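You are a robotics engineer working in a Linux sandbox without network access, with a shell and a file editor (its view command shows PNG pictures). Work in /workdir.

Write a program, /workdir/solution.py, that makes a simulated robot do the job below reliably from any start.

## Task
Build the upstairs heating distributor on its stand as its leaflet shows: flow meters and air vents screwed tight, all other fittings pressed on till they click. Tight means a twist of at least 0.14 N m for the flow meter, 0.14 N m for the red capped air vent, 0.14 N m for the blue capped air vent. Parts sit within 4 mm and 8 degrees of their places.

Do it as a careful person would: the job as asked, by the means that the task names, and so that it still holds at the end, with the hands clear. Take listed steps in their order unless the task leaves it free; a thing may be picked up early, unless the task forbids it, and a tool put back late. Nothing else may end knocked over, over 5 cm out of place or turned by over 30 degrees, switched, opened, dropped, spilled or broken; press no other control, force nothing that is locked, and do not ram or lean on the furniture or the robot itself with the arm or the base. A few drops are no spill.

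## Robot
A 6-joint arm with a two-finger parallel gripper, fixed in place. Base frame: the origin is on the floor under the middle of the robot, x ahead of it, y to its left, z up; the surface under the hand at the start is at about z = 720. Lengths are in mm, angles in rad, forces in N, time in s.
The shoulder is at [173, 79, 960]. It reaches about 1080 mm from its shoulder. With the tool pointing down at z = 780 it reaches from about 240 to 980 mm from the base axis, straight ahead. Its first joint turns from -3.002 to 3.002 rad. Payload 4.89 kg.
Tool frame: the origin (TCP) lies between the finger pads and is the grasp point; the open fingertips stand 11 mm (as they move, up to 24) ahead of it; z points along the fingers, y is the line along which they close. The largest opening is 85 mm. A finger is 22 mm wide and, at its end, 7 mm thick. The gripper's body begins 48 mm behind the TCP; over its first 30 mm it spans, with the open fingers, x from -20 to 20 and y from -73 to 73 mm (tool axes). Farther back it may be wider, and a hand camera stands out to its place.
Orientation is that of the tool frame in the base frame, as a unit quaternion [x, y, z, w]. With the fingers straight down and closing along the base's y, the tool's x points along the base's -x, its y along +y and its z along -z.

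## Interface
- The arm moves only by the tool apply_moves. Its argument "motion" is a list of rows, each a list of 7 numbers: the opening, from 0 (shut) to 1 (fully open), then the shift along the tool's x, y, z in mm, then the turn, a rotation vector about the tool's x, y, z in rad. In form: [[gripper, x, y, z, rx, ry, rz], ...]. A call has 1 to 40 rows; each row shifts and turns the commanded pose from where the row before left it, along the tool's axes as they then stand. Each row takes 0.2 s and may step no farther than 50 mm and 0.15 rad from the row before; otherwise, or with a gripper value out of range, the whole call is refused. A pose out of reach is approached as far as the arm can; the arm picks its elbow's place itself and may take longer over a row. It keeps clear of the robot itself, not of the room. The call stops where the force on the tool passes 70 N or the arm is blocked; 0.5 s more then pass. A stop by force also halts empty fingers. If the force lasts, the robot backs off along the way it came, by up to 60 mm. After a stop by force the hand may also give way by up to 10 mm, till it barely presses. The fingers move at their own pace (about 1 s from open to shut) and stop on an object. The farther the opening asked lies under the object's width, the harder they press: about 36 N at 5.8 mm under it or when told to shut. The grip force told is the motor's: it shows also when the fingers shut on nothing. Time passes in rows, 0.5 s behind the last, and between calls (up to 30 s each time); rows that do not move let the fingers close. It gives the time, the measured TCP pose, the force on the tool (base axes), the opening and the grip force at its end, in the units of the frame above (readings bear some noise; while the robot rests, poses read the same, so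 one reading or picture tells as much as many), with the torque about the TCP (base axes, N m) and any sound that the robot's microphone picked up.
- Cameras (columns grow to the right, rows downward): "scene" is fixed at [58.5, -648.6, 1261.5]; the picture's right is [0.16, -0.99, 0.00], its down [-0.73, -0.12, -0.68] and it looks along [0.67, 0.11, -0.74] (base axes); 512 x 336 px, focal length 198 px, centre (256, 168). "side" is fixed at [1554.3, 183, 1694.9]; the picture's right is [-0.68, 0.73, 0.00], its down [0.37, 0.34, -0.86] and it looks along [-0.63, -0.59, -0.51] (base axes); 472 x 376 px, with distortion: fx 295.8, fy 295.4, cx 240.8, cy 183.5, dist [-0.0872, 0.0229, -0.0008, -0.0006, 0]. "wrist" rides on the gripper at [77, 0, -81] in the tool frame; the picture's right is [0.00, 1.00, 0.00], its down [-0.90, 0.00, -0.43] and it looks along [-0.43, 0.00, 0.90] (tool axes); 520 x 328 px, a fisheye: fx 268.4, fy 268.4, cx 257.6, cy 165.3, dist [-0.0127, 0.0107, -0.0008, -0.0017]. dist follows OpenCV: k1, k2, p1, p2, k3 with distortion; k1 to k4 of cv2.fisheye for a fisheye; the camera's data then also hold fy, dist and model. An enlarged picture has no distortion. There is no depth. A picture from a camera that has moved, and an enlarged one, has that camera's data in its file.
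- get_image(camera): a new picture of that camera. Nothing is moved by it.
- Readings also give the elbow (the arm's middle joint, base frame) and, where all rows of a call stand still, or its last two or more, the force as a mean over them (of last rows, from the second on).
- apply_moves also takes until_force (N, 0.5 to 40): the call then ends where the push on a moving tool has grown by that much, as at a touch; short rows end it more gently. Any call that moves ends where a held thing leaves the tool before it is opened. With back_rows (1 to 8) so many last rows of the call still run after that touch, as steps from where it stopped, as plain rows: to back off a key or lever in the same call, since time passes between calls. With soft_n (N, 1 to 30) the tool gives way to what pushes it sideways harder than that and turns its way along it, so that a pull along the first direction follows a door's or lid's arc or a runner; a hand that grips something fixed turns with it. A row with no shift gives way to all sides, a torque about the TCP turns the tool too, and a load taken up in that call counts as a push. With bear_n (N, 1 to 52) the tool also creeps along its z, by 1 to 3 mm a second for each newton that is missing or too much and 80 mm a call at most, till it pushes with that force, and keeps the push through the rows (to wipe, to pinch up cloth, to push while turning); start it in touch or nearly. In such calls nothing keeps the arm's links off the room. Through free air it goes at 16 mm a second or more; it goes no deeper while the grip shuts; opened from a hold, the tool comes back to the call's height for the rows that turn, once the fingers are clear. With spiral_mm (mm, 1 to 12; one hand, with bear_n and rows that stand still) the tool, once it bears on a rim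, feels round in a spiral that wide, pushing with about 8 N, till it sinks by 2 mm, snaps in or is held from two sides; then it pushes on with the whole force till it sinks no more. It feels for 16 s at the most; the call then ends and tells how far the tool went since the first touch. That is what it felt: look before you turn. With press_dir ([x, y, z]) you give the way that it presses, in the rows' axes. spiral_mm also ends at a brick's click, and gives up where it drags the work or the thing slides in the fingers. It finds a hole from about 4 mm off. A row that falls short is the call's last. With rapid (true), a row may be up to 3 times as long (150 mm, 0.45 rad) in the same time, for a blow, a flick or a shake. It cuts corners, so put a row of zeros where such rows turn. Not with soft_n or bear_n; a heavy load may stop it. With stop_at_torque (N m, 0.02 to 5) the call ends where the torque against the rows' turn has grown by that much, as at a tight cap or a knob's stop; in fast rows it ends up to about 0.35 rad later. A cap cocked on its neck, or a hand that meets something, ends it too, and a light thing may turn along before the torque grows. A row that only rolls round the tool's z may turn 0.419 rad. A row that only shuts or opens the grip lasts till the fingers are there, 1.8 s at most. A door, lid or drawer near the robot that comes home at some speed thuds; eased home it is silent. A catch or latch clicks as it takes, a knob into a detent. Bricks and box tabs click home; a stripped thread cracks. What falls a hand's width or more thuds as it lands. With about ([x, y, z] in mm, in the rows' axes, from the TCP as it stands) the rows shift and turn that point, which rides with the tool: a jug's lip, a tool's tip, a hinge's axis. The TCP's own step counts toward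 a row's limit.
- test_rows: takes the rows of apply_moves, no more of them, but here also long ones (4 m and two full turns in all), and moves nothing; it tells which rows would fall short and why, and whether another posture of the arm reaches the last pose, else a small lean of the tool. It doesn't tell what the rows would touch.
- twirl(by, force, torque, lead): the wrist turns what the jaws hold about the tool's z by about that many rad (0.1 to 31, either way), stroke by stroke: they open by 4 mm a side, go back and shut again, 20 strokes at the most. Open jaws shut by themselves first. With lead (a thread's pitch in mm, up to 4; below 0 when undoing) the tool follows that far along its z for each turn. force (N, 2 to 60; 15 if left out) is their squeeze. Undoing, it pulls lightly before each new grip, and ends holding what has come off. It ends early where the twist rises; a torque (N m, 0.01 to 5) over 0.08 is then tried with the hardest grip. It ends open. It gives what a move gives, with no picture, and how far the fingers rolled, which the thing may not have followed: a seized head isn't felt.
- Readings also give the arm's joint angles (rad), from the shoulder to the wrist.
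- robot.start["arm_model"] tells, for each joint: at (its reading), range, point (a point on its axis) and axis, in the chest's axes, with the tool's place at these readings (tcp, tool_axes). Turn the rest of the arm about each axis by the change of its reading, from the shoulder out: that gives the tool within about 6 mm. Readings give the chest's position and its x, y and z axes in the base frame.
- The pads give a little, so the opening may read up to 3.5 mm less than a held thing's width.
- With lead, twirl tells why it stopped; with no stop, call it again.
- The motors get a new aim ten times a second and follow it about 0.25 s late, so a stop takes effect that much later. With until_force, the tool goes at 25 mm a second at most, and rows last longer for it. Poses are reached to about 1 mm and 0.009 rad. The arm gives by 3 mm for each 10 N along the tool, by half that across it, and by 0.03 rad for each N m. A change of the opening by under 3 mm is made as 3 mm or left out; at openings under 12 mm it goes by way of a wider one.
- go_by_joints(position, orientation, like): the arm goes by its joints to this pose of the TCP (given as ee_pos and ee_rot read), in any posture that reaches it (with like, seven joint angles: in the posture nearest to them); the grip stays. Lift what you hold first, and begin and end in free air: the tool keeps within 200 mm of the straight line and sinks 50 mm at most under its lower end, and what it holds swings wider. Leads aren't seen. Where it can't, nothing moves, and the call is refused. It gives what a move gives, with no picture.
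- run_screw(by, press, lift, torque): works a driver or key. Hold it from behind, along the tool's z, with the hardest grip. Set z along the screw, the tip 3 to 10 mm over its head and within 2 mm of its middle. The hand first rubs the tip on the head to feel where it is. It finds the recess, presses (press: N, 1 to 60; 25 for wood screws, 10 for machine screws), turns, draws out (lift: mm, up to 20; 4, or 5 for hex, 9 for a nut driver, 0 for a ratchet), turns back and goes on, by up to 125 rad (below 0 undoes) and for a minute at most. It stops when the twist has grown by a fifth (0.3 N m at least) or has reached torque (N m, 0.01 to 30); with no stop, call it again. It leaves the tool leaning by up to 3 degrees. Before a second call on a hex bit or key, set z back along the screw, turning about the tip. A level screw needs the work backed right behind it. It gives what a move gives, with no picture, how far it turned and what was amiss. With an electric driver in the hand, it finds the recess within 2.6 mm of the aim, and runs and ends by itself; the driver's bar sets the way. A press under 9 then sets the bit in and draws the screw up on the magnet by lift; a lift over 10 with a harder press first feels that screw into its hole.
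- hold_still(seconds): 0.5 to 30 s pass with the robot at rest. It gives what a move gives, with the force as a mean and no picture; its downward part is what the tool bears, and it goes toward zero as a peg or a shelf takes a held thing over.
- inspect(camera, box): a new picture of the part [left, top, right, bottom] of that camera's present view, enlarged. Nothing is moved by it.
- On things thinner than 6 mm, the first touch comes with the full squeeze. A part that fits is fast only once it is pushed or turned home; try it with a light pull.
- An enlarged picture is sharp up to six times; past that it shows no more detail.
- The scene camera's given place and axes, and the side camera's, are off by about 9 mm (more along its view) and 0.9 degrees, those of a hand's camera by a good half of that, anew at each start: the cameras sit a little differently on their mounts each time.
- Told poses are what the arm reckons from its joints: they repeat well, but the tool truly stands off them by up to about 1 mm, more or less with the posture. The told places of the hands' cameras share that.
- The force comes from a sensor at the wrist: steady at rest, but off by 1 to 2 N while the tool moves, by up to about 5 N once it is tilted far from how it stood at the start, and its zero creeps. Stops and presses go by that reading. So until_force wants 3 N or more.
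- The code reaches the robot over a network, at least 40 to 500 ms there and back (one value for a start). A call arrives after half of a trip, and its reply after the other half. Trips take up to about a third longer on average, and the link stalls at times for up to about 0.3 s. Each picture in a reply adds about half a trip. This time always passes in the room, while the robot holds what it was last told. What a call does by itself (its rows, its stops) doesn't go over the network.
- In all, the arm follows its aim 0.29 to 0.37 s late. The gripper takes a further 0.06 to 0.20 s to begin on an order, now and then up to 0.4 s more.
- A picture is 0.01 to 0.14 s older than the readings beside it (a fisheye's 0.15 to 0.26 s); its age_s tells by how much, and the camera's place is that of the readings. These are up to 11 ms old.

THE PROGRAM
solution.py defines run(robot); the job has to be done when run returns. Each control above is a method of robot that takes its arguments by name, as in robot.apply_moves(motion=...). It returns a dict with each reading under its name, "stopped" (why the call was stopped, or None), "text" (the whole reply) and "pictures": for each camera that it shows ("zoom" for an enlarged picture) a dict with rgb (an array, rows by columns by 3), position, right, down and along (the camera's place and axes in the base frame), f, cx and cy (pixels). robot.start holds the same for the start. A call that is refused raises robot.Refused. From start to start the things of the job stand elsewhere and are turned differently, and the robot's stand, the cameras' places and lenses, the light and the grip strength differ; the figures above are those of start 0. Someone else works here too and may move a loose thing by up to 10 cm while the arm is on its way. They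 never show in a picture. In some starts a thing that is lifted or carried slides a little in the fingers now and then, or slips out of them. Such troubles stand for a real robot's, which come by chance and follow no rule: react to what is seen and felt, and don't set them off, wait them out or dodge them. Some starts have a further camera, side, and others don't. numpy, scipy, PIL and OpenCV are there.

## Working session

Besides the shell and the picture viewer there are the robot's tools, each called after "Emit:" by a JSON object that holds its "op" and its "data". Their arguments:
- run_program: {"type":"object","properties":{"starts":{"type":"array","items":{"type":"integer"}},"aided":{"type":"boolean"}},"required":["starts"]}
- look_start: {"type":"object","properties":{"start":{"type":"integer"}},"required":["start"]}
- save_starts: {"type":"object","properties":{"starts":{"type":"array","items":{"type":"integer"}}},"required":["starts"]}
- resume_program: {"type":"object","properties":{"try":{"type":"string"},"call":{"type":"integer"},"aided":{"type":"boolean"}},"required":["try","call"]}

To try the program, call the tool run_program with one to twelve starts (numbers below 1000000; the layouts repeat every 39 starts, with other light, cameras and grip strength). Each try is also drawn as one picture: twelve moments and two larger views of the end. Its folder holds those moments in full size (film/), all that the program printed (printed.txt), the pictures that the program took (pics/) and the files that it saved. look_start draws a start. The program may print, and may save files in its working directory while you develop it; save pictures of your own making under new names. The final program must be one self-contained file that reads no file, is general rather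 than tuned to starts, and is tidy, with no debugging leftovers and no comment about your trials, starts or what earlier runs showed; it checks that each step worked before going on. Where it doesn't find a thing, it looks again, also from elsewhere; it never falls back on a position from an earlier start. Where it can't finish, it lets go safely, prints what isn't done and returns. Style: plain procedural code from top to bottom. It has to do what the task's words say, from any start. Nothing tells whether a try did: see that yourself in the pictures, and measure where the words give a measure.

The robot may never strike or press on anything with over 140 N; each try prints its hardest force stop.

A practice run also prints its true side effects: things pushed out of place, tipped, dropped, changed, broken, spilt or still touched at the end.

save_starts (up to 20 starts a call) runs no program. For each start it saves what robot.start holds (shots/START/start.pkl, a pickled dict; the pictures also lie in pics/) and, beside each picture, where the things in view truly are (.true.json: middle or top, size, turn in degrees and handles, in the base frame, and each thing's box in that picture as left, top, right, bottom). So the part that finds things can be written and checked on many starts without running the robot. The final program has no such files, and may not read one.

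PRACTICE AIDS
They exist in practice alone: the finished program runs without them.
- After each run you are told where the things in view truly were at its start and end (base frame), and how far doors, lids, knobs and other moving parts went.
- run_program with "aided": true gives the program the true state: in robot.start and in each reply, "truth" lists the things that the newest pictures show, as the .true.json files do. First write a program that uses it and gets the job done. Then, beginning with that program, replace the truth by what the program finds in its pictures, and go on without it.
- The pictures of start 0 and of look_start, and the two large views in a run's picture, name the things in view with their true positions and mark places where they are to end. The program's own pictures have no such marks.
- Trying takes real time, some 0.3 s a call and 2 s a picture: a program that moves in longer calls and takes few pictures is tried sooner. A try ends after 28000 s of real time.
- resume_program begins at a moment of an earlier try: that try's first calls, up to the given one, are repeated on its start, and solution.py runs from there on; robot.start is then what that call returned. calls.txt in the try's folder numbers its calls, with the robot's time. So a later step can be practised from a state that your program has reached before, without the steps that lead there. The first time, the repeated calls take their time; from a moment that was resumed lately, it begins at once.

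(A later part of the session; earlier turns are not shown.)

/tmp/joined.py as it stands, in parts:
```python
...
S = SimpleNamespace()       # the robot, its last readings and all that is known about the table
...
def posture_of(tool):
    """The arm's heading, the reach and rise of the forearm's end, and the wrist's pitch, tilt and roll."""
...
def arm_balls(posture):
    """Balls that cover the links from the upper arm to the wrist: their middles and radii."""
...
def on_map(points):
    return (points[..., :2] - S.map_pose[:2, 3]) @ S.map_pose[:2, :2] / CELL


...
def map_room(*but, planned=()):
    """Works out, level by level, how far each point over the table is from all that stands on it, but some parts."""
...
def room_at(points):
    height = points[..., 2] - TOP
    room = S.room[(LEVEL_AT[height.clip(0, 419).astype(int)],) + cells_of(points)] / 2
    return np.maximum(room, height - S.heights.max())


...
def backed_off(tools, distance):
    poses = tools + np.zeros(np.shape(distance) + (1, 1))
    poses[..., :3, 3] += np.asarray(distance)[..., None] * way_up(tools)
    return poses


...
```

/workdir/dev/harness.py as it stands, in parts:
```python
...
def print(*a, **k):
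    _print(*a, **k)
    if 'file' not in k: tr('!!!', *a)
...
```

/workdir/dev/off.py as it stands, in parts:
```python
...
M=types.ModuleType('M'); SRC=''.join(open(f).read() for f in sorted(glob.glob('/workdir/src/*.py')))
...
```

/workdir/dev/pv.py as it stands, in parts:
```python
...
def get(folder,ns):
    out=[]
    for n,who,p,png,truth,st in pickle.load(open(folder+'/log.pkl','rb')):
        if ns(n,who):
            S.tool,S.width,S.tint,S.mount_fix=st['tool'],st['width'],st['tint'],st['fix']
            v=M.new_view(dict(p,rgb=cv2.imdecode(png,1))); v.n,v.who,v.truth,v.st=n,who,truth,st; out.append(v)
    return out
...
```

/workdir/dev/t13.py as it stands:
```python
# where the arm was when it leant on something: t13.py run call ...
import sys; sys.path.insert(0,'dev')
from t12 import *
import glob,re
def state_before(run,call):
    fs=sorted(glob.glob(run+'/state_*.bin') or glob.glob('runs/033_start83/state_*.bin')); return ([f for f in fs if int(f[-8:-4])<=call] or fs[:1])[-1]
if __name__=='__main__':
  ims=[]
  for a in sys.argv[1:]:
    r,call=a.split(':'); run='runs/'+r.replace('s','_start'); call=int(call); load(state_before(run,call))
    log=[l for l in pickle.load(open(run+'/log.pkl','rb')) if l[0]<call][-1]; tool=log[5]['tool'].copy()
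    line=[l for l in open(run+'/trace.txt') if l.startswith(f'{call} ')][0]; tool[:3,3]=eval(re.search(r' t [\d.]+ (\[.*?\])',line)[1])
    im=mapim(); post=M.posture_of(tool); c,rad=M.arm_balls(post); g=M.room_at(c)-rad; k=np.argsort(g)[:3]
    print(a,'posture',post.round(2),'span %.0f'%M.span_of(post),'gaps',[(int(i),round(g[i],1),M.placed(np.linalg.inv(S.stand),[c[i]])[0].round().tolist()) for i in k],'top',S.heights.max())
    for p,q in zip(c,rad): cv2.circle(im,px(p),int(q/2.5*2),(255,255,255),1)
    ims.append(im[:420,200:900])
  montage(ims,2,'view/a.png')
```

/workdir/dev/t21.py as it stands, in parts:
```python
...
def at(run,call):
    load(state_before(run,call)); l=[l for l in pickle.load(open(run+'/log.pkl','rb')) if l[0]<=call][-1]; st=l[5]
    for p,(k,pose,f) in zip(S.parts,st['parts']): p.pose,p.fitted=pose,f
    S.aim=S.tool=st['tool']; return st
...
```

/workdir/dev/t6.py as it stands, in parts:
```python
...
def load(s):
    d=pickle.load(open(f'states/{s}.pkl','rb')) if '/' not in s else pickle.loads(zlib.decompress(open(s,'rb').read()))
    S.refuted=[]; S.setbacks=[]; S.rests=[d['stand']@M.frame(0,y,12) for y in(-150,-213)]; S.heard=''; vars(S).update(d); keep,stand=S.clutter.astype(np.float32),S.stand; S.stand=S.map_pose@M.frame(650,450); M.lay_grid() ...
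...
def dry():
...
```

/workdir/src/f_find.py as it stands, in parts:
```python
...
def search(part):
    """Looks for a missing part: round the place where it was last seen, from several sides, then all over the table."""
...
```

```bash
cd /workdir && grep -H -i "leant\|blocked" runs/048_start*/trace.txt | cut -c1-520 | head -20; cat runs/048_start7817/printed.txt | head -30; cat runs/048_start7812/printed.txt | head -30
```

```text
runs/048_start7812/trace.txt:190 work_on/take/lower 9 {'until_force': 7} t 502.7 [552.3, -175.8, 752.0] F [0.4, 1.3, 0.1] T [-0.15, 0.02, -0.05] w 34.8 the forearm leant on something, up to 9 N
runs/048_start7812/trace.txt:191 clear_site/recover/back_off 5  t 504.6 [551.7, -175.8, 812.1] F [0.3, 1.0, 0.1] T [-0.11, 0.02, -0.07] w 34.8 the forearm leant on something, up to 5 N
runs/048_start7812/trace.txt:198 work_on/take/lower 9 {'until_force': 7} t 525.4 [552.0, -176.1, 752.4] F [0.9, 1.3, 0.4] T [-0.17, 0.11, -0.04] w 35.6 the forearm leant on something, up to 5 N
runs/048_start7812/trace.txt:199 clear_site/recover/back_off 5  t 527.5 [551.7, -175.8, 812.3] F [0.6, 1.8, 0.1] T [-0.2, 0.04, -0.1] w 35.6 the forearm leant on something, up to 6 N
runs/048_start7817/trace.txt:296 work_on/take/lower 9 {'until_force': 7} t 749.4 [402.7, -482.2, 744.5] F [1.3, -0.5, 0.1] T [0.09, 0.17, -0.02] w 71.2 the forearm leant on something, up to 5 N
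runs/048_start7817/trace.txt:297 recover/back_off 5  t 751.1 [402.7, -481.9, 804.1] F [0.9, -0.3, -0.3] T [0.06, 0.12, -0.04] w 71.2 the forearm leant on something, up to 4 N
runs/048_start7817/trace.txt:310 work_on/take/lower 9 {'until_force': 7} t 773.4 [403.1, -482.2, 744.1] F [1.2, 0.4, -0.5] T [-0.05, 0.15, -0.03] w 71.2 the forearm leant on something, up to 5 N
runs/048_start7817/trace.txt:311 recover/back_off 5  t 775.1 [403.0, -481.8, 804.2] F [0.8, -0.5, -0.5] T [0.08, 0.09, -0.03] w 71.2 the forearm leant on something, up to 5 N
Setback: the arm could not go down.
Setback: the arm could not go down.
filled 20 t 2199.8 cpu 200 wall 4484
Setback: the arm could not go down.
Setback: the arm could not go down.
Setback: the actuator left the fingers.
Setback: there is no clear way for the arm.
Setback: there is no clear way for the arm.
Setback: the fingers find no way to the actuator.
Not done. Still to be put on: actuator, blue handle, red handle, blue dial, red dial
filled 15 t 3843.1 cpu 291 wall 6289
```

```bash
cd /workdir && sed -n 180,215p runs/048_start7812/trace.txt | cut -c1-260; echo; sed -n 286,330p runs/048_start7817/trace.txt | cut -c1-260; cat dev/t21.py; cat dev/t6.py | head -40
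```

```text
143 draw_in/take/lower 9 {'until_force': 7} t 373.5 [634.6, -333.3, 776.6] F [0.1, 0.4, 0.3] T [-0.05, 0.02, 0.03] w 48.4
   above -0.0
144 draw_in/take/grip 1  t 375.8 [634.6, -333.3, 776.7] F [0.2, -0.4, 0.5] T [-0.01, -0.19, 0.09] w 32.0
145 draw_in/take/back_off 5  t 377.8 [634.4, -333.0, 836.2] F [-0.1, 0.6, -6.8] T [-0.11, 0.01, 0.01] w 32.0
--- push meter c 9.3 30 [-0.9  0.5  0. ] toolz [ 0.2  0.2 -0.9] [ 307.9 -240.9   13. ] 984 axis [0.5 0.9 0. ]
146 draw_in/push/travel 20  t 383.6 [942.3, -47.0, 867.8] F [0.1, 0.6, -6.2] T [-0.23, -0.03, 0.05] w 32.0
147 draw_in/push/lower 12 {'until_force': 6} t 387.7 [951.2, -41.8, 808.8] F [0.2, 0.2, -6.2] T [-0.17, -0.02, 0.05] w 32.0
   above 0.1
148 draw_in/push 15 {'until_force': 6} t 391.7 [906.9, -52.2, 807.3] F [0.4, 0.7, -6.8] T [-0.19, 0.01, 0.03] w 32.0
149 draw_in/push/sweep 1  t 392.9 [914.3, -50.6, 807.8] F [0.2, 0.3, -6.9] T [-0.14, -0.02, 0.03] w 32.0
150 draw_in/push/back_off 5  t 394.9 [905.7, -55.5, 866.9] F [0.3, 0.4, -6.3] T [-0.18, -0.01, 0.03] w 32.0
--- raked to [ 282.3 -225.3   13. ]
151 lay_in/bring/travel 19  t 400.0 [635.2, -332.3, 822.0] F [0.1, 0.5, -6.8] T [-0.1, 0.05, 0.02] w 32.0
152 feel_along/hop_down/lower 19 {'until_force': 10} t 404.1 [635.3, -332.6, 782.6] F [-0.3, 0.5, -4.8] T [-0.07, -0.05, 0.06] w 32.0 STOP
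   above 5.5
153 feel_along/hop_down/sweep 1  t 405.3 [636.7, -331.5, 789.2] F [1.5, -1.4, -7.4] T [-0.11, -0.04, 0.06] w 32.0
154 feel_along/hop_down/lower 14 {'until_force': 10} t 407.9 [636.6, -331.6, 782.6] F [0.0, 0.2, -4.5] T [-0.07, -0.02, 0.02] w 32.0 STOP
   above 5.5
155 feel_along/hop_down/sweep 1  t 409.2 [634.6, -333.2, 789.1] F [2.9, 1.0, -7.7] T [-0.09, 0.02, -0.01] w 32.0
156 feel_along/hop_down/lower 14 {'until_force': 10} t 411.9 [634.6, -333.0, 782.8] F [0.4, 0.4, -4.2] T [-0.06, -0.02, 0.03] w 32.0 STOP
   above 5.7
157 feel_along/hop_down/sweep 1  t 413.2 [636.3, -331.3, 789.2] F [-2.4, -2.8, -7.9] T [-0.13, -0.05, 0.07] w 32.0
158 feel_along/hop_down/lower 14 {'until_force': 10} t 415.6 [636.6, -331.2, 783.9] F [-1.2, -2.1, -7.4] T [-0.12, 0.01, 0.04] w 32.0 STOP
   above 6.8
159 feel_along/hop_down/sweep 1  t 416.9 [634.8, -333.0, 790.6] F [4.7, 0.3, -8.7] T [-0.19, -0.03, -0.03] w 32.0
160 feel_along/hop_down/lower 15 {'until_force': 10} t 419.8 [634.9, -333.2, 782.9] F [3.6, -0.5, -6.8] T [-0.15, 0.02, 0.05] w 32.0 STOP
   above 5.8
161 feel_along/hop_down/sweep 1  t 421.1 [635.1, -332.6, 789.2] F [0.8, -1.7, -7.1] T [-0.09, -0.07, 0.05] w 32.0
162 feel_along/hop_down/lower 14 {'until_force': 10} t 423.9 [635.4, -332.4, 782.8] F [3.3, -0.9, -5.2] T [-0.26, -0.07, -0.02] w 32.0 STOP
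   above 5.7
163 lay_in/let_go/grip 1  t 425.9 [635.4, -332.5, 782.9] F [-0.4, 0.6, 0.4] T [-0.07, -0.07, 0.02] w 41.6
164 lay_in/let_go/back_off 5  t 427.9 [634.3, -331.5, 843.1] F [-0.1, 0.5, 0.2] T [-0.07, -0.02, 0.01] w 41.6
165 measure_bar/look_at/travel 34  t 436.1 [683.5, -301.0, 899.9] F [-0.5, 0.3, -0.2] T [-0.04, -0.07, 0.03] w 85.2
166 measure_bar/look_at/picture picture 
167 measure_bar/look_at/travel 23  t 442.9 [647.9, -294.4, 900.8] F [0.5, 0.4, 0.2] T [-0.06, 0.08, 0.04] w 85.2
168 measure_bar/look_at/picture picture 

   above -1.6
216 draw_in/push 30 {'until_force': 6} t 555.9 [850.3, -419.4, 794.2] F [0.4, 0.7, -7.1] T [-0.09, 0.11, -0.1] w 31.9
217 draw_in/push/sweep 1  t 556.9 [857.9, -419.4, 793.7] F [1.0, 0.5, -6.9] T [-0.07, 0.19, -0.09] w 31.9
218 draw_in/push/back_off 5  t 558.6 [844.7, -404.4, 850.4] F [0.7, 0.7, -6.7] T [-0.08, 0.17, -0.11] w 31.9
--- raked to [ 345.1 -132.3   20. ]
219 lay_in/bring/travel 12  t 561.9 [633.7, -473.9, 821.9] F [0.0, 1.2, -7.0] T [-0.2, 0.04, -0.09] w 31.9
220 feel_along/hop_down/lower 19 {'until_force': 10} t 566.5 [633.6, -475.8, 776.0] F [-0.2, -0.6, -5.1] T [-0.08, -0.07, -0.1] w 31.9 STOP
   above -0.4
221 lay_in/let_go/grip 1  t 567.8 [633.4, -475.1, 776.2] F [-0.3, 0.9, -0.3] T [-0.08, -0.08, -0.07] w 41.5
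222 lay_in/let_go/back_off 5  t 569.5 [633.3, -474.9, 836.0] F [0.5, 0.3, 0.1] T [-0.01, 0.07, -0.05] w 41.5
223 measure_bar/look_at/travel 9  t 572.3 [677.0, -454.0, 900.7] F [0.7, -0.4, -0.6] T [0.08, 0.09, -0.03] w 85.2
224 measure_bar/look_at/picture picture 
225 measure_bar/look_at/travel 20  t 577.6 [649.2, -435.6, 900.9] F [1.0, 0.0, -0.1] T [0.04, 0.1, -0.01] w 85.2
226 measure_bar/look_at/picture picture 
   bar True [  0.3 -45.   29.5] return bar: no truth
=== checkpoint 226  cpu 114 wall 1391
227 search/look_at/travel 15  t 582.4 [935.9, -279.5, 1013.5] F [0.0, 0.8, 0.2] T [-0.09, -0.03, -0.09] w 85.2
228 search/look_at/picture picture 
229 search/look_at/travel 34  t 590.8 [915.4, -324.0, 952.2] F [0.8, 0.9, 0.3] T [-0.1, 0.12, -0.1] w 85.2
230 search/look_at/picture picture 
!!! search actuator (array([ 376.5, -152.7,   20. ]), 'actuator: no truth')
=== checkpoint 230  cpu 116 wall 1409
231 recheck/look_at/travel 39  t 602.3 [943.4, -282.3, 814.4] F [-0.1, 2.2, 0.4] T [-0.2, 0.01, -0.29] w 85.2
232 recheck/look_at/picture picture 
   recheck True actuator: no truth
--- move actuator to spot cost 41.6 w 51.5 16 swing 120 pitch 90 from [ 376.6 -153.1   20. ] to [235.   43.9  20. ]
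233 draw_in/take/travel 3  t 605.3 [998.6, -257.9, 808.8] F [0.4, 0.8, -0.1] T [-0.08, 0.04, -0.12] w 68.0
234 draw_in/take/picture picture 
235 draw_in/take/sweep 1  t 606.8 [998.5, -258.4, 800.0] F [0.3, 0.7, 0.7] T [-0.05, 0.08, -0.11] w 68.0
236 draw_in/take/lower 9 {'until_force': 7} t 610.0 [998.7, -258.2, 749.2] F [-0.1, 0.8, 0.0] T [-0.06, -0.02, -0.11] w 68.0
   above -0.2
237 draw_in/take/grip 1  t 611.9 [998.7, -258.1, 749.3] F [0.0, 1.2, -0.1] T [-0.11, 0.0, -0.13] w 50.9
238 draw_in/take/back_off 5  t 613.6 [998.6, -258.0, 809.1] F [0.1, 1.0, 0.0] T [-0.09, 0.05, -0.14] w 50.9
239 set_down/bring/travel 28  t 620.2 [782.2, -198.6, 779.9] F [1.4, -1.1, -0.4] T [0.15, 0.12, 0.02] w 50.9
240 draw_in/set_down/lower 12 {'until_force': 4} t 623.3 [782.2, -198.6, 749.4] F [0.6, -0.6, 0.5] T [0.09, 0.07, 0.01] w 50.9 STOP
   above 0.1
241 set_down/let_go/grip 1  t 624.6 [782.3, -198.6, 749.4] F [0.2, -0.8, -0.1] T [0.13, 0.01, -0.01] w 61.2
242 set_down/let_go/back_off 5  t 626.3 [782.4, -198.5, 808.9] F [1.3, -0.5, -0.3] T [0.1, 0.16, 0.03] w 61.2
=== checkpoint 242 return bar cpu 118 wall 1466
=== checkpoint 242 clip cpu 120 wall 1468
243 recheck/look_at/travel 17  t 633.6 [493.3, -759.0, 830.5] F [1.1, -0.7, -0.3] T [0.13, 0.15, 0.0] w 85.2
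244 recheck/look_at/picture picture 
   recheck True clip: no truth
--- move clip final cost 2.4 w 55 16 swing 0 pitch 0 from [-341.7 -156.6   11.5] to [-114.  -45.   46.]
245 work_on/take/travel 1  t 636.5 [497.6, -767.7, 804.1] F [0.2, 0.1, 0.0] T [0.01, 0.03, -0.01] w 71.2
import sys; sys.path.insert(0,'dev')
from t13 import *
from pv import get
def at(run,call):
    load(state_before(run,call)); l=[l for l in pickle.load(open(run+'/log.pkl','rb')) if l[0]<=call][-1]; st=l[5]
    for p,(k,pose,f) in zip(S.parts,st['parts']): p.pose,p.fitted=pose,f
    S.aim=S.tool=st['tool']; return st
def explain(start,goal,width,ld):
    ends=M.posture_of(np.array([start,goal])); print(ends)
    for lift in (None,0,30,60,100,150,210,280,360):
        chain=ends
        if lift is not None:
            raised=ends.copy(); raised[:,2]=min(ends[:,2].max()+lift,520); raised[:,1]=np.minimum(raised[:,1],np.sqrt(808**2-raised[:,2]**2)); chain=np.array([ends[0],*raised,ends[1]])
        poses=np.concatenate([[start],M.in_steps(chain,12,.07)]); gaps=M.clearance(poses,width,ld)
        away=[np.linalg.norm(poses[:,:3,3]-poses[e,:3,3],axis=1) for e in (0,-1)]
        wanted=np.minimum(18,np.minimum(gaps[0]+away[0]/5,gaps[-1]+away[1]/5)-3); i=(gaps-np.minimum(wanted,3)).argmin()
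        print(lift,gaps[0],gaps[-1],i,len(poses),gaps[i],wanted[i].round(),M.posture_of(poses[i]),M.placed(np.linalg.inv(S.stand),[poses[i,:3,3]]))
if __name__=='__main__':
  for run,call,kind,where,seat in (('runs/031_start84',545,'actuator',(270,81),15),('runs/031_start92',47,'clip',(-49,154),None)):
    at(run,call); p=min((p for p in M.loose_parts() if p.kind==kind),key=lambda p:np.linalg.norm(sp(M.middle(p))-where))
    m=M.plan(p,M.seat_pose(M.SEATS[seat]) if seat else None); print(m.cost,m.grasp.swing/M.DEG,sp(m.goal[:3,3]))
    start=M.backed_off(p.pose@m.grasp.pose,60); S.held,S.hold=p,np.linalg.inv(m.grasp.held); M.map_room(); goal=M.backed_off(m.goal@m.grasp.held,30)
    explain(start,goal,m.grasp.width,M.placed(S.hold,M.load_points(kind)))
# offline planning test on saved survey states: t6.py N...
import sys; sys.path.insert(0,'dev')
from off import *
import zlib
cv2.setNumThreads(1)
def load(s):
    d=pickle.load(open(f'states/{s}.pkl','rb')) if '/' not in s else pickle.loads(zlib.decompress(open(s,'rb').read()))
    S.refuted=[]; S.setbacks=[]; S.rests=[d['stand']@M.frame(0,y,12) for y in(-150,-213)]; S.heard=''; vars(S).update(d); keep,stand=S.clutter.astype(np.float32),S.stand; S.stand=S.map_pose@M.frame(650,450); M.lay_grid(); S.clutter,S.stand=keep,stand; S.held=None; M.map_leaflets(); M.map_other_work(); [vars(p).setdefault('misses',0) for p in S.parts]
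def sp(c): return M.placed(np.linalg.inv(S.stand),[c])[0,:2].round()
class Fake:
    t=0
    def apply_moves(s,motion,**kw):
        T=S.aim.copy()
        for r in motion:
            assert np.linalg.norm(r[1:4])<50 and np.linalg.norm(r[4:])<.15,r
            D=np.eye(4); D[:3,3]=r[1:4]; D[:3,:3]=Rot.from_rotvec(r[4:]).as_matrix(); T=T@D
        s.t+=.2*len(motion)+.7
        return dict(ee_pos=T[:3,3],ee_rot=Rot.from_matrix(T[:3,:3]).as_quat(),width=S.opening+(8 if S.held else 0),stopped=None,text='')
def do(m):
    p,g=m.part,m.grasp; txt=f" {p.kind[:5]}{'>' if not m.final else '='}{m.cost:.0f}"+('' if m.final or m.goal[2,2]>.9 else 'L')
    try:
        M.look_at(M.middle(p),300 if 'bar' in p.kind else 200,100,p.pose@g.pose); S.opening=g.width+g.spare
        M.travel(M.backed_off(p.pose@g.pose,M.STANDOFF)); S.held,S.hold=p,np.linalg.inv(g.held); S.width=g.width; S.opening=g.width-8
        M.travel(M.backed_off(m.goal@g.held,45 if 'bar' in p.kind else 30))
    except RuntimeError as e: txt+=' !!'+str(e)
    if m.final and M.family(p.kind) in M.SCREWED:
        M.map_room(p); c=M.clearance(m.goal@g.pose@M.frame(yaw=M.ALL_ROUND),g.width+14); c=c[c>-90].min()
        if c<-1.5: txt+=f'(twirl {c:.0f})'
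    if 'bar' in p.kind:
        q=M.placed(np.linalg.inv(p.pose),S.grid); S.clutter[(abs(q[...,1])<32)&(q[...,0]>-260)&(q[...,0]<195)&(abs(abs(q[...,0])-102)>14)&(S.clutter<70)]=0
    S.held=None; p.pose=m.goal; p.fitted=m.final; S.aim=S.tool=M.backed_off(m.goal@g.held,M.STANDOFF)
    return txt
def dry():
    S.robot=Fake(); S.opening=85; M.picture=lambda half: None; M.bare_table=lambda v,g: np.zeros(g.shape[:2],bool); out=''; n=0; t=time.time()
    for step in M.STEPS:
        for p in M.loose_parts():
            if M.hemmed_in(p):
                m=M.plan(p); out+=' RESCUE'+(do(m) if m else f' {p.kind} {sp(M.middle(p))} NO PLAN'); n+=1
        for seat in step:
            kind=seat[0]; txt=''; worst=0
```

```bash
cd /workdir && python dev/tv.py runs/048_start7812 183 215; python dev/tv.py runs/048_start7817 288 330; cat > /tmp/t50.py <<'E'
import sys; sys.path.insert(0,'dev')
from t21 import *
import matplotlib
E
cat > dev/t50.py <<'E'
import sys; sys.path.insert(0,'dev')
from t21 import *
for run,call,kind in (('runs/048_start7812',188,None),('runs/048_start7817',294,None)):
    st=at(run,call); T=M.backed_off(st['tool'],-60)
    S.strangers=[]
    M.map_room()
    post=M.posture_of(T); print('posture',post, 'tool',T[:3,3], sp(T[:3,3]))
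    links,radii=M.arm_balls(post)
    g=M.room_at(links)-radii
    for i,(l,r,x) in enumerate(zip(links,radii,g)):
        if x<60: print(i,l.round(),sp(l),r,x)
    img=np.clip(S.heights,0,255).astype(np.uint8); img=cv2.applyColorMap(img,cv2.COLORMAP_JET)
    for l,r in zip(links,radii):
        c=M.on_map(l); cv2.circle(img,tuple(c.astype(int)),int(r/2.5),(255,255,255),1)
    cv2.imwrite(f'view/{run[-4:]}.png',img[::-1])
a=np.vstack([cv2.imread('view/7812.png'),cv2.imread('view/7817.png')]); cv2.imwrite('view/a.png',cv2.resize(a,None,fx=1.5,fy=1.5))
E
python dev/t50.py
```

```text
= 184 return bar
  186 meter to spot c42.3 w 26 9 sw128 pitch 90 from [38.1 120.4] to [-248.5 -134.7]
  190 !!! Setback: the arm could not go down.
  194 meter to spot c43.3 w 26 9 sw128 pitch 90 from [38.1 120.4] to [-248.5 -134.7]
  198 !!! Setback: the arm could not go down.
  202 meter to spot c43.8 w 26 16 sw128 pitch 90 from [38. 120.5] to [-248.5 -134.5] ^0.2 w25.6 ^0.3
= 212 clip
  214 clip final c3.1 w 55 16 sw0 pitch 0 from [-302.2 130.1] to [-114.5 -45.2]
 heard: snap ^-0.2
= 290 clip
  292 clip final c8.3 w 55 16 sw7 pitch 0 from [-207.4 111.] to [113.5 45.5]
  296 !!! Setback: the arm could not go down. | rc300 FALSE  recheck False None
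  304 !!! search clip (array([-207.3, 111.7, 11.5]), 'clip: no truth')
  306 clip final c11.6 w 55 16 sw7 pitch 0 from [-206.6 111.2] to [113.5 45.5]
  310 !!! Setback: the arm could not go down.
  314 clip final c14.3 w 55 16 sw7 pitch 0 from [-206.9 111.5] to [113.5 45.5] ^-0.4 w54.4 ^0.9 heard: snap ^-0.3
= 326 blue vent
  329 blue vent to spot c18.5 w 30 16 sw45 pitch 90 from [-425.7 64.8] to [-380. 120.]
posture [ -0.91 332.68 -21.15  -0.04   0.65   1.64] tool [ 552.36 -175.85  751.2 ] [ 16. 124.]
24 [ 251. -235. 1047.] [-239.  294.] 66 54.5
25 [ 257. -243. 1014.] [-240.  285.] 66 51.5
26 [ 263. -250.  980.] [-241.  276.] 66 44.0
27 [ 268. -257.  946.] [-243.  267.] 66 37.0
28 [ 274. -264.  912.] [-244.  258.] 66 35.5
29 [ 298. -237.  939.] [-208.  261.] 50 24.5
30 [ 331. -211.  939.] [-165.  255.] 50 9.5
31 [ 365. -185.  939.] [-123.  250.] 50 10.5
32 [ 398. -159.  939.] [-81. 245.] 50 10.0
posture [ -1.19 445.4   10.45  -0.13   0.02  -0.14] tool [ 402.93 -482.38  743.2 ] [-207.  113.]
24 [ 211. -357. 1067.] [-254.  337.] 66 57.5
25 [ 218. -374. 1037.] [-261.  320.] 66 47.0
26 [ 224. -391. 1007.] [-268.  304.] 66 47.0
27 [ 231. -407.  977.] [-275.  288.] 66 53.0
29 [ 265. -398.  970.] [-244.  270.] 50 42.0
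30 [ 305. -382.  970.] [-205.  253.] 50 15.0
31 [ 344. -366.  970.] [-166.  237.] 50 11.5
32 [ 384. -350.  970.] [-127.  220.] 50 31.5
```

View /workdir/view/a.png

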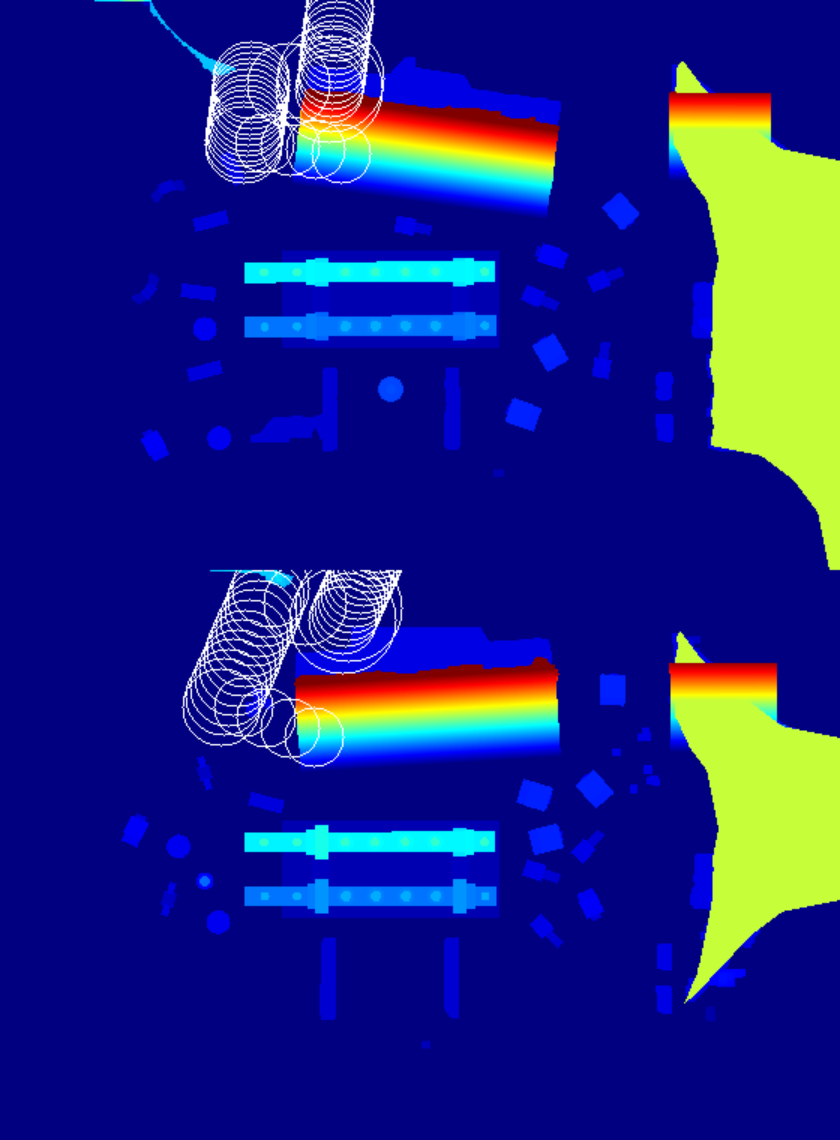

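```bash
cd /workdir && grep -l "leant on" runs/*/trace.txt | tr '\n' ' '; echo; cat > dev/t51.py <<'E'
import sys,glob,re; sys.path.insert(0,'dev')
from t21 import *
for run in sys.argv[1:]:
    try: log=pickle.load(open(run+'/log.pkl','rb'))
    except Exception as e: continue
    lines={int(l.split()[0]):l for l in open(run+'/trace.txt') if re.match(r'\d+ \S*lower',l)}
    last=None
    for l in log:
        if 'take/picture' not in l[1]: continue
        if last is None:
            try: load(sorted(glob.glob(run+'/state_*.bin'))[0])
            except Exception as e: print(run,e); break
            last=1; S.parts=[]; M.map_room()
        T=M.backed_off(l[5]['tool'],-60)
        links,radii=M.arm_balls(M.posture_of(T)); g=M.room_at(links)-radii
        line=lines.get(l[0]+2,'')
        if g.min()<22 or 'leant' in line: print(run[5:],l[0],'upper',g[:16].min(),'fore',g[16:29].min(),'wrist',g[29:],sp(links[30]),'LEANT' if 'leant' in line else '')
E
python dev/t51.py runs/048_* runs/03[0-9]_* runs/04[0-3]_* 2>&1 | tail -70
```

```text
runs/019_start13/trace.txt runs/019_start3/trace.txt runs/021_start13/trace.txt runs/031_start84/trace.txt runs/031_start92/trace.txt runs/031_start93/trace.txt runs/036_start134/trace.txt runs/036_start142/trace.txt runs/040_start417/trace.txt runs/048_start7812/trace.txt runs/048_start7817/trace.txt 
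040_start421 103 upper 13.5 fore 37.5 wrist [77.5 77.5 77.5 77.5] [198. -65.] 
040_start421 115 upper 4.5 fore 48.5 wrist [77.5 77.5 77.5 77.5] [208. -41.] 
040_start421 141 upper 69.5 fore 61.5 wrist [77.5 77.5 43.5 10.5] [-280.  307.] 
040_start421 155 upper 69.5 fore 61.5 wrist [60.  26.5  5.  15. ] [-230.  236.] 
040_start421 325 upper 69.5 fore 9.5 wrist [16.   9.5 26.  59.5] [307. 295.] 
040_start421 339 upper 69.5 fore 18.0 wrist [51.5 30.  33.  59.5] [305. 207.] 
040_start421 417 upper 6.730073479628572 fore 30.730073479628572 wrist [77.5 77.5 77.5 77.5] [287. -26.] 
040_start421 485 upper 69.5 fore 20.0 wrist [62.5 77.5 77.5 77.5] [-367.  379.] 
040_start422 113 upper 69.5 fore 43.0 wrist [41.5 18.5 27.  40.5] [-200.  260.] 
040_start422 169 upper 17.0 fore 61.5 wrist [77.5 77.5 77.5 77.5] [-366.  -96.] 
040_start422 181 upper 15.0 fore 61.5 wrist [77.5 77.5 77.5 77.5] [-540.    6.] 
040_start422 353 upper 13.5 fore 61.5 wrist [77.5 77.5 77.5 77.5] [-144. -164.] 
040_start422 431 upper 69.5 fore 61.5 wrist [77.5 77.  62.  20.5] [356. 139.] 
040_start423 80 upper 37.5 fore 61.5 wrist [77.5 77.5 41.   4. ] [313. -17.] 
040_start423 435 upper 37.5 fore 61.5 wrist [77.5 77.5 49.5 16. ] [310. -30.] 
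040_start423 449 upper 37.5 fore 19.0 wrist [77.5 77.5 77.5 77.5] [ 381. -197.] 
040_start424 104 upper 20.295484417478747 fore 61.5 wrist [77.5 77.5 77.5 77.5] [159. -48.] 
040_start424 116 upper 7.0 fore 48.0 wrist [77.5 73.5 77.5 77.5] [188. -21.] 
040_start424 156 upper 16.5 fore 61.5 wrist [77.5 77.5 77.5 77.5] [-309. -108.] 
040_start424 378 upper 20.756175282796903 fore 61.5 wrist [77.5 77.5 77.5 77.5] [105. -54.] 
040_start424 519 upper 20.020619685170004 fore 61.5 wrist [77.5 77.5 77.5 77.5] [125. -70.] 
040_start424 545 upper 69.5 fore 55.5 wrist [77.  45.  33.5 12.5] [179. 215.] 
040_start424 557 upper 69.5 fore 29.0 wrist [40.5 27.5 10.5 24. ] [299. 222.] 
040_start424 570 upper 69.5 fore 20.0 wrist [35. 18. 19. 40.] [319. 218.] 
040_start425 120 upper 18.810210791624513 fore 61.5 wrist [77.5 77.5 77.5 77.5] [ 77. -36.] 
040_start425 146 upper 14.0 fore 61.5 wrist [77.5 77.5 77.5 77.5] [-424.  -95.] 
040_start425 188 upper 14.0 fore 61.5 wrist [77.5 77.5 77.5 77.5] [-403. -115.] 
040_start425 240 upper 69.5 fore 20.0 wrist [30.  19.5 40.5 70. ] [160. 265.] 
040_start425 252 upper 69.5 fore 19.0 wrist [62.  77.5 77.5 77.5] [244. 316.] 
040_start425 432 upper 21.687234483565362 fore 61.5 wrist [77.5 77.5 77.5 77.5] [-164. -132.] 
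040_start426 47 upper 69.5 fore 21.5 wrist [40.5 58.  53.  59.5] [-146.  218.] 
040_start426 71 upper 69.5 fore 15.5 wrist [33.  34.5 21.  17. ] [-40. 236.] 
040_start426 169 upper 69.5 fore 61.5 wrist [67.5 37.5 15.5 25. ] [-342.  285.] 
040_start426 278 upper 69.5 fore 12.0 wrist [29.5 49.  75.  77.5] [264. 329.] 
040_start426 397 upper 69.5 fore 15.5 wrist [41.  28.  26.  32.5] [-66. 234.] 
040_start426 513 upper 69.5 fore 56.0 wrist [48.5 30.5 18.  27.5] [171. 262.] 
040_start427 59 upper 69.5 fore 20.5 wrist [33.5 33.5 25.5 32.5] [-41. 222.] 
040_start427 136 upper 19.5 fore 61.5 wrist [77.5 77.5 77.5 77.5] [136. -23.] 
040_start427 230 upper 3.5739021550225516 fore 61.5 wrist [77.5 56.  57.  44.5] [ 98. -26.] 
040_start427 393 upper 6.0 fore 27.5 wrist [77.5 77.5 77.5 77.5] [280.  26.] 
040_start427 496 upper 37.5 fore 15.5 wrist [77.5 77.5 77.5 69. ] [412. 163.] 
040_start427 534 upper 69.5 fore 11.5 wrist [65.5 77.5 77.5 59. ] [303. 284.] 
040_start427 574 upper 69.5 fore 14.5 wrist [25.  15.  33.5 65.5] [218. 301.] 
040_start428 127 upper 17.5 fore 61.5 wrist [77.5 77.5 77.5 77.5] [-362.  -76.] 
040_start428 141 upper 69.5 fore 61.5 wrist [56.5 27.5 11.5 24.5] [-340.  315.] 
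040_start428 159 upper 69.5 fore 13.5 wrist [19. 24. 37. 66.] [-293.  244.] 
040_start428 358 upper 10.0 fore 61.5 wrist [77.5 77.5 77.5 77.5] [ 270. -111.] 
040_start428 474 upper 69.5 fore 15.0 wrist [50.  77.5 77.5 52.5] [296. 254.] 
040_start428 555 upper 69.5 fore 61.5 wrist [69.5 45.  24.  19.5] [-357.  293.] 
040_start428 595 upper 69.5 fore 18.5 wrist [25.  31.  42.5 77.5] [-296.  242.] 
040_start428 607 upper 69.5 fore 17.0 wrist [35.5 40.  52.5 77.5] [-288.  227.] 
043_start14 518 upper 3.0 fore 61.5 wrist [77.5 77.5 77.5 77.5] [243. -29.] 
043_start14 611 upper 11.682659333926267 fore 61.5 wrist [77.5 77.5 77.5 77.5] [-427. -123.] 
043_start14 640 upper 13.0 fore 61.5 wrist [77.5 77.5 77.5 77.5] [-349. -148.] 
043_start20 71 upper 69.5 fore 20.0 wrist [57.5 54.5 77.5 77. ] [-212.  192.] 
043_start20 110 upper 12.0 fore 59.0 wrist [77.5 77.5 77.5 77.5] [-142.  -90.] 
043_start20 126 upper 16.5 fore 33.5 wrist [77.5 77.5 77.5 77.5] [-433.  -13.] 
043_start20 398 upper 69.5 fore 13.5 wrist [77.5 77.5 77.5 77.5] [261. 325.] 
043_start20 478 upper 69.5 fore 40.5 wrist [41.5 20.  26.  44.5] [-379.  270.] 
043_start20 493 upper 69.5 fore 8.5 wrist [39.  50.  66.  77.5] [-289.  186.] 
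043_start25 106 upper 69.5 fore 14.5 wrist [30.5 61.5 77.5 77.5] [-315.  216.] 
043_start25 121 upper 16.87954536809025 fore 61.5 wrist [77.5 77.5 77.5 77.5] [-344. -101.] 
043_start25 229 upper 8.0 fore 61.5 wrist [77.5 77.5 77.5 77.5] [-399.  -81.] 
043_start25 241 upper 14.5 fore 61.5 wrist [77.5 77.5 77.5 77.5] [-192. -157.] 
043_start25 267 upper 69.5 fore 41.0 wrist [34. 17. 20. 44.] [-376.  296.] 
043_start25 291 upper 69.5 fore 16.5 wrist [21.5 22.5 44.  76.5] [-350.  254.] 
043_start25 373 upper 69.5 fore 13.5 wrist [48.5 71.  77.5 77.5] [-240.  206.] 
043_start28 163 upper 15.5 fore 61.5 wrist [77.5 77.5 77.5 77.5] [-344.  -86.] 
043_start28 516 upper 69.5 fore 10.5 wrist [34.  54.5 57.5 72. ] [-93. 229.] 
043_start5 779 upper 69.5 fore 14.0 wrist [28.  37.5 48.  50.5] [-301.  217.] 
```

```bash
cd /workdir && python dev/t51.py runs/048_* runs/03[0-9]_* runs/04[0-3]_* > /tmp/t51.txt 2>&1; grep LEANT /tmp/t51.txt; echo ----; python - <<'E'
import re
for l in open('/tmp/t51.txt'):
    m=re.search(r'wrist \[([^\]]*)\]',l)
    if m:
        w=[float(x) for x in m[1].split()]
        if min(w[:3])<14: print(l.rstrip())
E
grep -h "leant on" runs/031_start*/trace.txt runs/036*/trace.txt runs/040*/trace.txt | cut -c1-250
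```

```text
048_start7812 188 upper 69.5 fore 35.5 wrist [24.5  9.5 10.5 10. ] [-165.  255.] LEANT
048_start7812 196 upper 69.5 fore 34.0 wrist [23.   6.5 10.5 10. ] [-165.  256.] LEANT
048_start7817 294 upper 69.5 fore 47.0 wrist [42.  15.  11.5 31.5] [-205.  253.] LEANT
048_start7817 308 upper 69.5 fore 45.0 wrist [39.5 12.5 11.5 32. ] [-204.  254.] LEANT
031_start84 93 upper -16.5 fore 24.5 wrist [77.5 77.5 77.5 69.5] [345.  10.] LEANT
031_start84 101 upper -23.92530362573916 fore 18.5 wrist [77.5 77.5 77.5 67. ] [350.  11.] LEANT
031_start92 117 upper -3.5 fore 61.5 wrist [77.5 77.5 77.5 77.5] [165. -93.] LEANT
031_start92 125 upper -3.5 fore 61.5 wrist [77.5 77.5 77.5 77.5] [165. -93.] LEANT
031_start93 246 upper -9.0 fore 37.0 wrist [77.5 77.5 77.5 77.5] [404. -28.] LEANT
031_start93 259 upper -9.0 fore 43.5 wrist [77.5 77.5 77.5 77.5] [403. -27.] LEANT
036_start134 314 upper 69.5 fore 48.0 wrist [40.5 14.  11.  28. ] [-205.  254.] LEANT
036_start134 321 upper 69.5 fore 48.0 wrist [42.5 14.  11.  21. ] [-205.  255.] LEANT
040_start417 367 upper 69.5 fore 28.0 wrist [42.  32.5 19.   7. ] [158. 222.] LEANT
----
048_start7812 188 upper 69.5 fore 35.5 wrist [24.5  9.5 10.5 10. ] [-165.  255.] LEANT
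048_start7812 196 upper 69.5 fore 34.0 wrist [23.   6.5 10.5 10. ] [-165.  256.] LEANT
048_start7812 204 upper 69.5 fore 34.0 wrist [23.   6.5 10.   9.5] [-165.  258.]
048_start7813 285 upper 69.5 fore 32.0 wrist [26.5  8.  19.  27.5] [-276.  260.]
048_start7815 313 upper 69.5 fore 9.5 wrist [12.5 16.  39.  70. ] [231. 215.]
048_start7815 547 upper 69.5 fore 61.5 wrist [66.5 37.5 11.5  3. ] [-329.  293.]
048_start7817 294 upper 69.5 fore 47.0 wrist [42.  15.  11.5 31.5] [-205.  253.] LEANT
048_start7817 308 upper 69.5 fore 45.0 wrist [39.5 12.5 11.5 32. ] [-204.  254.] LEANT
048_start7817 316 upper 69.5 fore 47.0 wrist [42.  12.5 11.5 31.5] [-205.  254.]
048_start7824 285 upper 69.5 fore 18.0 wrist [12.5 23.  41.5 77.5] [209. 295.]
048_start7824 323 upper 69.5 fore 13.0 wrist [12.5 23.  41.5 77.5] [209. 294.]
048_start7824 361 upper 69.5 fore 14.5 wrist [11.5 21.  39.  75.5] [209. 295.]
048_start7824 489 upper 69.5 fore 22.5 wrist [32.5 13.5 18.  48. ] [171. 203.]
048_start7824 532 upper 69.5 fore 28.0 wrist [32.5 12.5 21.  49. ] [171. 198.]
031_start79 157 upper 69.5 fore 6.5 wrist [ 2.   6.  18.5 39. ] [-208.  267.]
031_start79 241 upper 69.5 fore 12.0 wrist [18.  12.  33.  66.5] [258. 184.]
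031_start79 329 upper 69.5 fore 20.5 wrist [22.   4.  29.5 56.5] [252. 275.]
036_start134 314 upper 69.5 fore 48.0 wrist [40.5 14.  11.  28. ] [-205.  254.] LEANT
036_start134 321 upper 69.5 fore 48.0 wrist [42.5 14.  11.  21. ] [-205.  255.] LEANT
036_start134 329 upper 69.5 fore 47.5 wrist [40.5 12.  11.  23. ] [-204.  254.]
036_start139 529 upper 69.5 fore 41.5 wrist [34.  10.5  8.5 27.5] [-346.  269.]
036_start93 583 upper 69.5 fore 61.5 wrist [66.  37.5 13.   5.5] [-329.  293.]
036_start94 393 upper 69.5 fore 19.5 wrist [24.   7.  26.5 52.5] [195. 253.]
040_start395 173 upper 74.99147340416926 fore 61.5 wrist [77.5 41.5  7.5  4. ] [-399.  355.]
040_start421 155 upper 69.5 fore 61.5 wrist [60.  26.5  5.  15. ] [-230.  236.]
040_start421 325 upper 69.5 fore 9.5 wrist [16.   9.5 26.  59.5] [307. 295.]
040_start424 557 upper 69.5 fore 29.0 wrist [40.5 27.5 10.5 24. ] [299. 222.]
040_start428 141 upper 69.5 fore 61.5 wrist [56.5 27.5 11.5 24.5] [-340.  315.]
95 draw_in/take/lower 9 {'until_force': 7} t 218.8 [975.4, -293.4, 753.8] F [0.5, -0.6, -2.3] T [-0.06, -0.07, -0.07] w 46.4 the upper arm leant on something, up to 28 N
96 recover/back_off 5  t 220.6 [975.3, -292.8, 809.3] F [0.1, -0.2, -2.7] T [-0.13, -0.12, -0.07] w 46.4 the upper arm leant on something, up to 29 N
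103 draw_in/take/lower 9 {'until_force': 7} t 237.5 [976.1, -293.1, 754.7] F [0.5, -0.4, -1.9] T [-0.07, -0.04, -0.08] w 46.4 the upper arm leant on something, up to 33 N
104 recover/back_off 5  t 239.4 [975.2, -292.6, 809.7] F [0.3, -0.6, -2.5] T [-0.09, -0.09, -0.07] w 46.4 the upper arm leant on something, up to 33 N
119 draw_in/take/lower 9 {'until_force': 7} t 325.9 [1007.5, -151.8, 755.4] F [-0.6, -0.5, 0.4] T [0.02, -0.04, 0.03] w 42.2 the upper arm leant on something, up to 9 N
120 recover/back_off 5  t 328.0 [992.7, -146.7, 811.7] F [-0.4, -0.6, -0.6] T [0.07, -0.09, 0.01] w 42.2 the upper arm leant on something, up to 9 N
127 draw_in/take/lower 9 {'until_force': 7} t 347.2 [1007.4, -151.5, 754.6] F [-0.8, -0.5, 0.8] T [0.0, -0.07, 0.01] w 42.2 the upper arm leant on something, up to 12 N
128 recover/back_off 5  t 349.3 [992.4, -146.3, 811.5] F [-0.9, -0.7, 0.5] T [0.04, -0.1, 0.01] w 42.2 the upper arm leant on something, up to 12 N
248 take/lower 9 {'until_force': 7} t 720.0 [853.7, 3.9, 752.9] F [-1.9, -0.8, 3.6] T [-0.03, -0.43, -0.13] w 42.5 the upper arm leant on something, up to 37 N
249 recover/back_off 5  t 721.8 [853.0, 4.5, 808.7] F [-1.8, -0.4, 2.6] T [-0.06, -0.36, -0.12] w 42.5 the upper arm leant on something, up to 37 N
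250 recover/back_off 3  t 723.1 [853.4, 4.3, 830.2] F [-1.6, -0.7, 1.7] T [0.04, -0.29, -0.12] w 42.5 the upper arm leant on something, up to 11 N
251 recheck/look_at/travel 4  t 727.5 [859.7, 1.6, 831.7] F [0.2, -0.3, -1.0] T [0.05, 0.05, -0.02] w 85.1 the upper arm leant on something, up to 12 N
253 recheck/look_at/travel 5  t 733.8 [857.8, -0.9, 831.7] F [-0.2, 0.3, -0.7] T [-0.03, 0.0, 0.0] w 85.1 the upper arm leant on something, up to 9 N
261 take/lower 9 {'until_force': 7} t 750.4 [853.3, 3.7, 752.5] F [-1.9, -0.7, 3.4] T [-0.03, -0.43, -0.12] w 42.5 the upper arm leant on something, up to 38 N
262 recover/back_off 5  t 752.1 [852.8, 4.4, 807.9] F [-1.0, -0.5, 2.8] T [-0.02, -0.28, -0.11] w 42.5 the upper arm leant on something, up to 38 N
263 recover/back_off 3  t 753.4 [853.3, 4.1, 829.9] F [-1.2, -0.7, 2.0] T [0.0, -0.25, -0.12] w 42.5 the upper arm leant on something, up to 11 N
264 recover/back_off 1  t 754.4 [853.0, 4.4, 833.8] F [-1.2, -0.1, 2.4] T [-0.09, -0.27, -0.08] w 42.5 the upper arm leant on something, up to 15 N
265 recheck/look_at/travel 31  t 764.2 [657.1, -102.4, 829.9] F [-0.2, 0.0, -0.7] T [0.02, -0.03, 0.02] w 85.1 the upper arm leant on something, up to 16 N
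316 work_on/take/lower 9 {'until_force': 7} t 860.6 [402.8, -482.7, 743.8] F [0.4, -0.1, 1.4] T [0.02, 0.08, 0.02] w 71.1 the forearm leant on something, up to 5 N
323 work_on/take/lower 9 {'until_force': 7} t 874.8 [402.6, -482.5, 744.0] F [-0.3, -0.2, 0.7] T [0.03, -0.02, 0.03] w 71.1 the forearm leant on something, up to 5 N
324 recover/back_off 5  t 876.9 [402.6, -482.3, 803.6] F [0.1, -0.6, 0.0] T [0.08, 0.02, 0.01] w 71.1 the forearm leant on something, up to 5 N
256 work_on/set_down/lower 12 {'until_force': 4} t 785.8 [786.3, -101.8, 749.3] F [-0.6, -0.5, 2.8] T [0.16, 0.0, -0.05] w 26.0 the wrist leant on something, up to 12 N
257 recover/back_off 5  t 787.6 [785.4, -101.2, 805.5] F [0.2, -0.4, 0.0] T [0.14, -0.05, -0.02] w 26.0 the wrist leant on something, up to 14 N
369 work_on/take/lower 9 {'until_force': 7} t 1456.2 [717.7, 8.1, 749.3] F [-1.4, 0.3, -0.2] T [-0.06, -0.18, -0.1] w 42.0 the forearm leant on something, up to 7 N
370 recover/back_off 5  t 1458.3 [717.3, 9.4, 808.8] F [-0.6, 0.6, -1.0] T [-0.05, -0.12, -0.1] w 42.0 the forearm leant on something, up to 7 N
```

```bash
cd /workdir && sed -n 40,80p dev/t6.py; cat dev/off.py | head -20; ls states | tr '\n' ' '; cat dev/build.py
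```

```text
            kind=seat[0]; txt=''; worst=0
            for k in range(5):
                loose=[p for p in M.loose_parts() if p.kind==kind]; moves=[M.plan(p,M.seat_pose(seat)) for p in loose]
                if not any(moves):
                    p=[p for p in S.parts if p.kind==kind and not p.fitted][0]; worst=99
                    txt+=f' {kind} NO PLAN '+str(None if p.pose is None else (sp(M.middle(p)),np.linalg.norm((M.middle(p)-M.SHOULDER)[:2]).round())); p.pose=M.seat_pose(seat); p.fitted=True; break
                m=min(filter(None,moves),key=lambda m:m.cost); txt+=do(m); n+=1; worst=max(worst,m.cost-(0 if m.final else 10 if m.goal[2,2]>.9 else 28))
                if m.final: break
            if worst>18 or k>2 or '!' in txt or '(' in txt or '-v' in sys.argv: out+=' |'+txt
    print(n,'moves; travel %.0f cpu %.0f'%(S.robot.t,time.time()-t),out,flush=True)
if __name__=='__main__':
    for s in sys.argv[1:]:
        if s[0]!='-': load(s); print(s,end=': '); dry()
# offline helpers: load the source parts as one module
import sys,glob,types,pickle,time,numpy as np,cv2
from scipy.spatial.transform import Rotation as Rot
np.set_printoptions(precision=2,suppress=True,linewidth=200)
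M=types.ModuleType('M'); SRC=''.join(open(f).read() for f in sorted(glob.glob('/workdir/src/*.py')))
open('/tmp/joined.py','w').write(SRC); exec(compile(SRC,'/tmp/joined.py','exec'),M.__dict__); S=M.S
NAMES={'saddle clip':'clip','flow meter':'meter','red capped air vent':'red vent','blue capped air vent':'blue vent','valve actuator':'actuator','flow bar':'flow bar','return bar':'return bar','red dial thermometer':'red dial','blue dial thermometer':'blue dial'}
def overlay(view,solids,im=None,col=(0,255,255)):
    im=view.rgb[...,::-1].copy() if im is None else im
    for c,p in solids:
        cv2.polylines(im,[cv2.convexHull(np.round(M.pixels(view,c)*16).clip(-9e4,9e4).astype(np.int32))],True,col,1,cv2.LINE_AA,4)
    return im
PAL=np.array([[0,160,0],[0,0,255],[255,60,0],[0,180,255],[255,255,255],[130,130,130],[120,0,120],[0,0,0]],float)
def paintim(view): return np.clip(view.paints.astype(float)/100@PAL,0,255).astype(np.uint8)
def montage(ims,cols,f,sc=1):
    h=max(i.shape[0] for i in ims); w=max(i.shape[1] for i in ims); ims=[np.pad(i,((0,h-i.shape[0]),(0,w-i.shape[1]),(0,0))) for i in ims]
    ims+=[ims[0]*0]*(-len(ims)%cols); m=np.vstack([np.hstack(ims[i:i+cols]) for i in range(0,len(ims),cols)])
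    cv2.imwrite(f,m if sc==1 else cv2.resize(m,None,fx=sc,fy=sc,interpolation=cv2.INTER_AREA))
def heat(H): return cv2.applyColorMap(np.clip(np.sqrt(H[::-1].clip(0)/300)*255,0,255).astype(np.uint8),cv2.COLORMAP_TURBO)
def views_of(folder):
0.pkl 1.pkl 10.pkl 11.pkl 12.pkl 13.pkl 14.pkl 15.pkl 16.pkl 17.pkl 18.pkl 19.pkl 2.pkl 20.pkl 21.pkl 22.pkl 23.pkl 24.pkl 25.pkl 26.pkl 27.pkl 28.pkl 29.pkl 3.pkl 30.pkl 31.pkl 32.pkl 33.pkl 34.pkl 35.pkl 36.pkl 37.pkl 38.pkl 4.pkl 5.pkl 6.pkl 8.pkl 9.pkl D0.pkl D1.pkl D10.pkl D11.pkl D12.pkl D13.pkl D14.pkl D15.pkl D16.pkl D17.pkl D18.pkl D19.pkl D2.pkl D20.pkl D21.pkl D22.pkl D23.pkl D24.pkl D25.pkl D26.pkl D27.pkl D28.pkl D29.pkl D3.pkl D30.pkl D31.pkl D32.pkl D33.pkl D34.pkl D35.pkl D36.pkl D37.pkl D38.pkl D4.pkl D5.pkl D6.pkl D8.pkl D9.pkl bars.pkl # build.py [final] [state=FILE] [pre=CODE] [code=CODE]
import sys,glob,base64,re
src=''.join(open(f).read() for f in sorted(glob.glob('/workdir/src/*.py')))
if 'final' not in sys.argv:
    opt=dict(a.split('=',1) for a in sys.argv[1:])
    if 'state' in opt:
        opt['call']=int(re.search(r'state_(\d+)',opt['state']).group(1)); opt['state']=base64.b64encode(open(opt['state'],'rb').read()).decode()
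    src+='\nOPT = '+repr(opt)+'\n'+open('/workdir/dev/harness.py').read()
compile(src,'solution.py','exec'); open('/workdir/solution.py','w').write(src); print(len(src.splitlines()),'lines')
```

```bash
cd /workdir && cat > dev/t52.py <<'E'
# dry-run planner with another wrist radius: t52.py RADIUS N...
import sys; sys.path.insert(0,'dev')
from t6 import *
R=float(sys.argv[1]); plain=M.arm_balls
def balls(p):
    m,r=plain(p); r=r.copy(); r[-4:]=R; return m,r
M.arm_balls=balls
for s in sys.argv[2:]:
    load(s); S.strangers=[]; print(s,end=': '); dry()
E
L="0 1 2 3 4 5 6 8 9 10 11 12 13 14 15 16 17 18 19 20 21 22 23 24 25 26 27 28 29 30 31 32 33 34 35 36 37 38"
(OMP_NUM_THREADS=1 python dev/t52.py 50 $L > /tmp/r50.txt 2>&1 &) ; OMP_NUM_THREADS=1 timeout 570 python dev/t52.py 60 $L > /tmp/r60.txt 2>&1; wc -l /tmp/r50.txt /tmp/r60.txt
```

```text
  10 /tmp/r50.txt
  10 /tmp/r60.txt
  20 total
```

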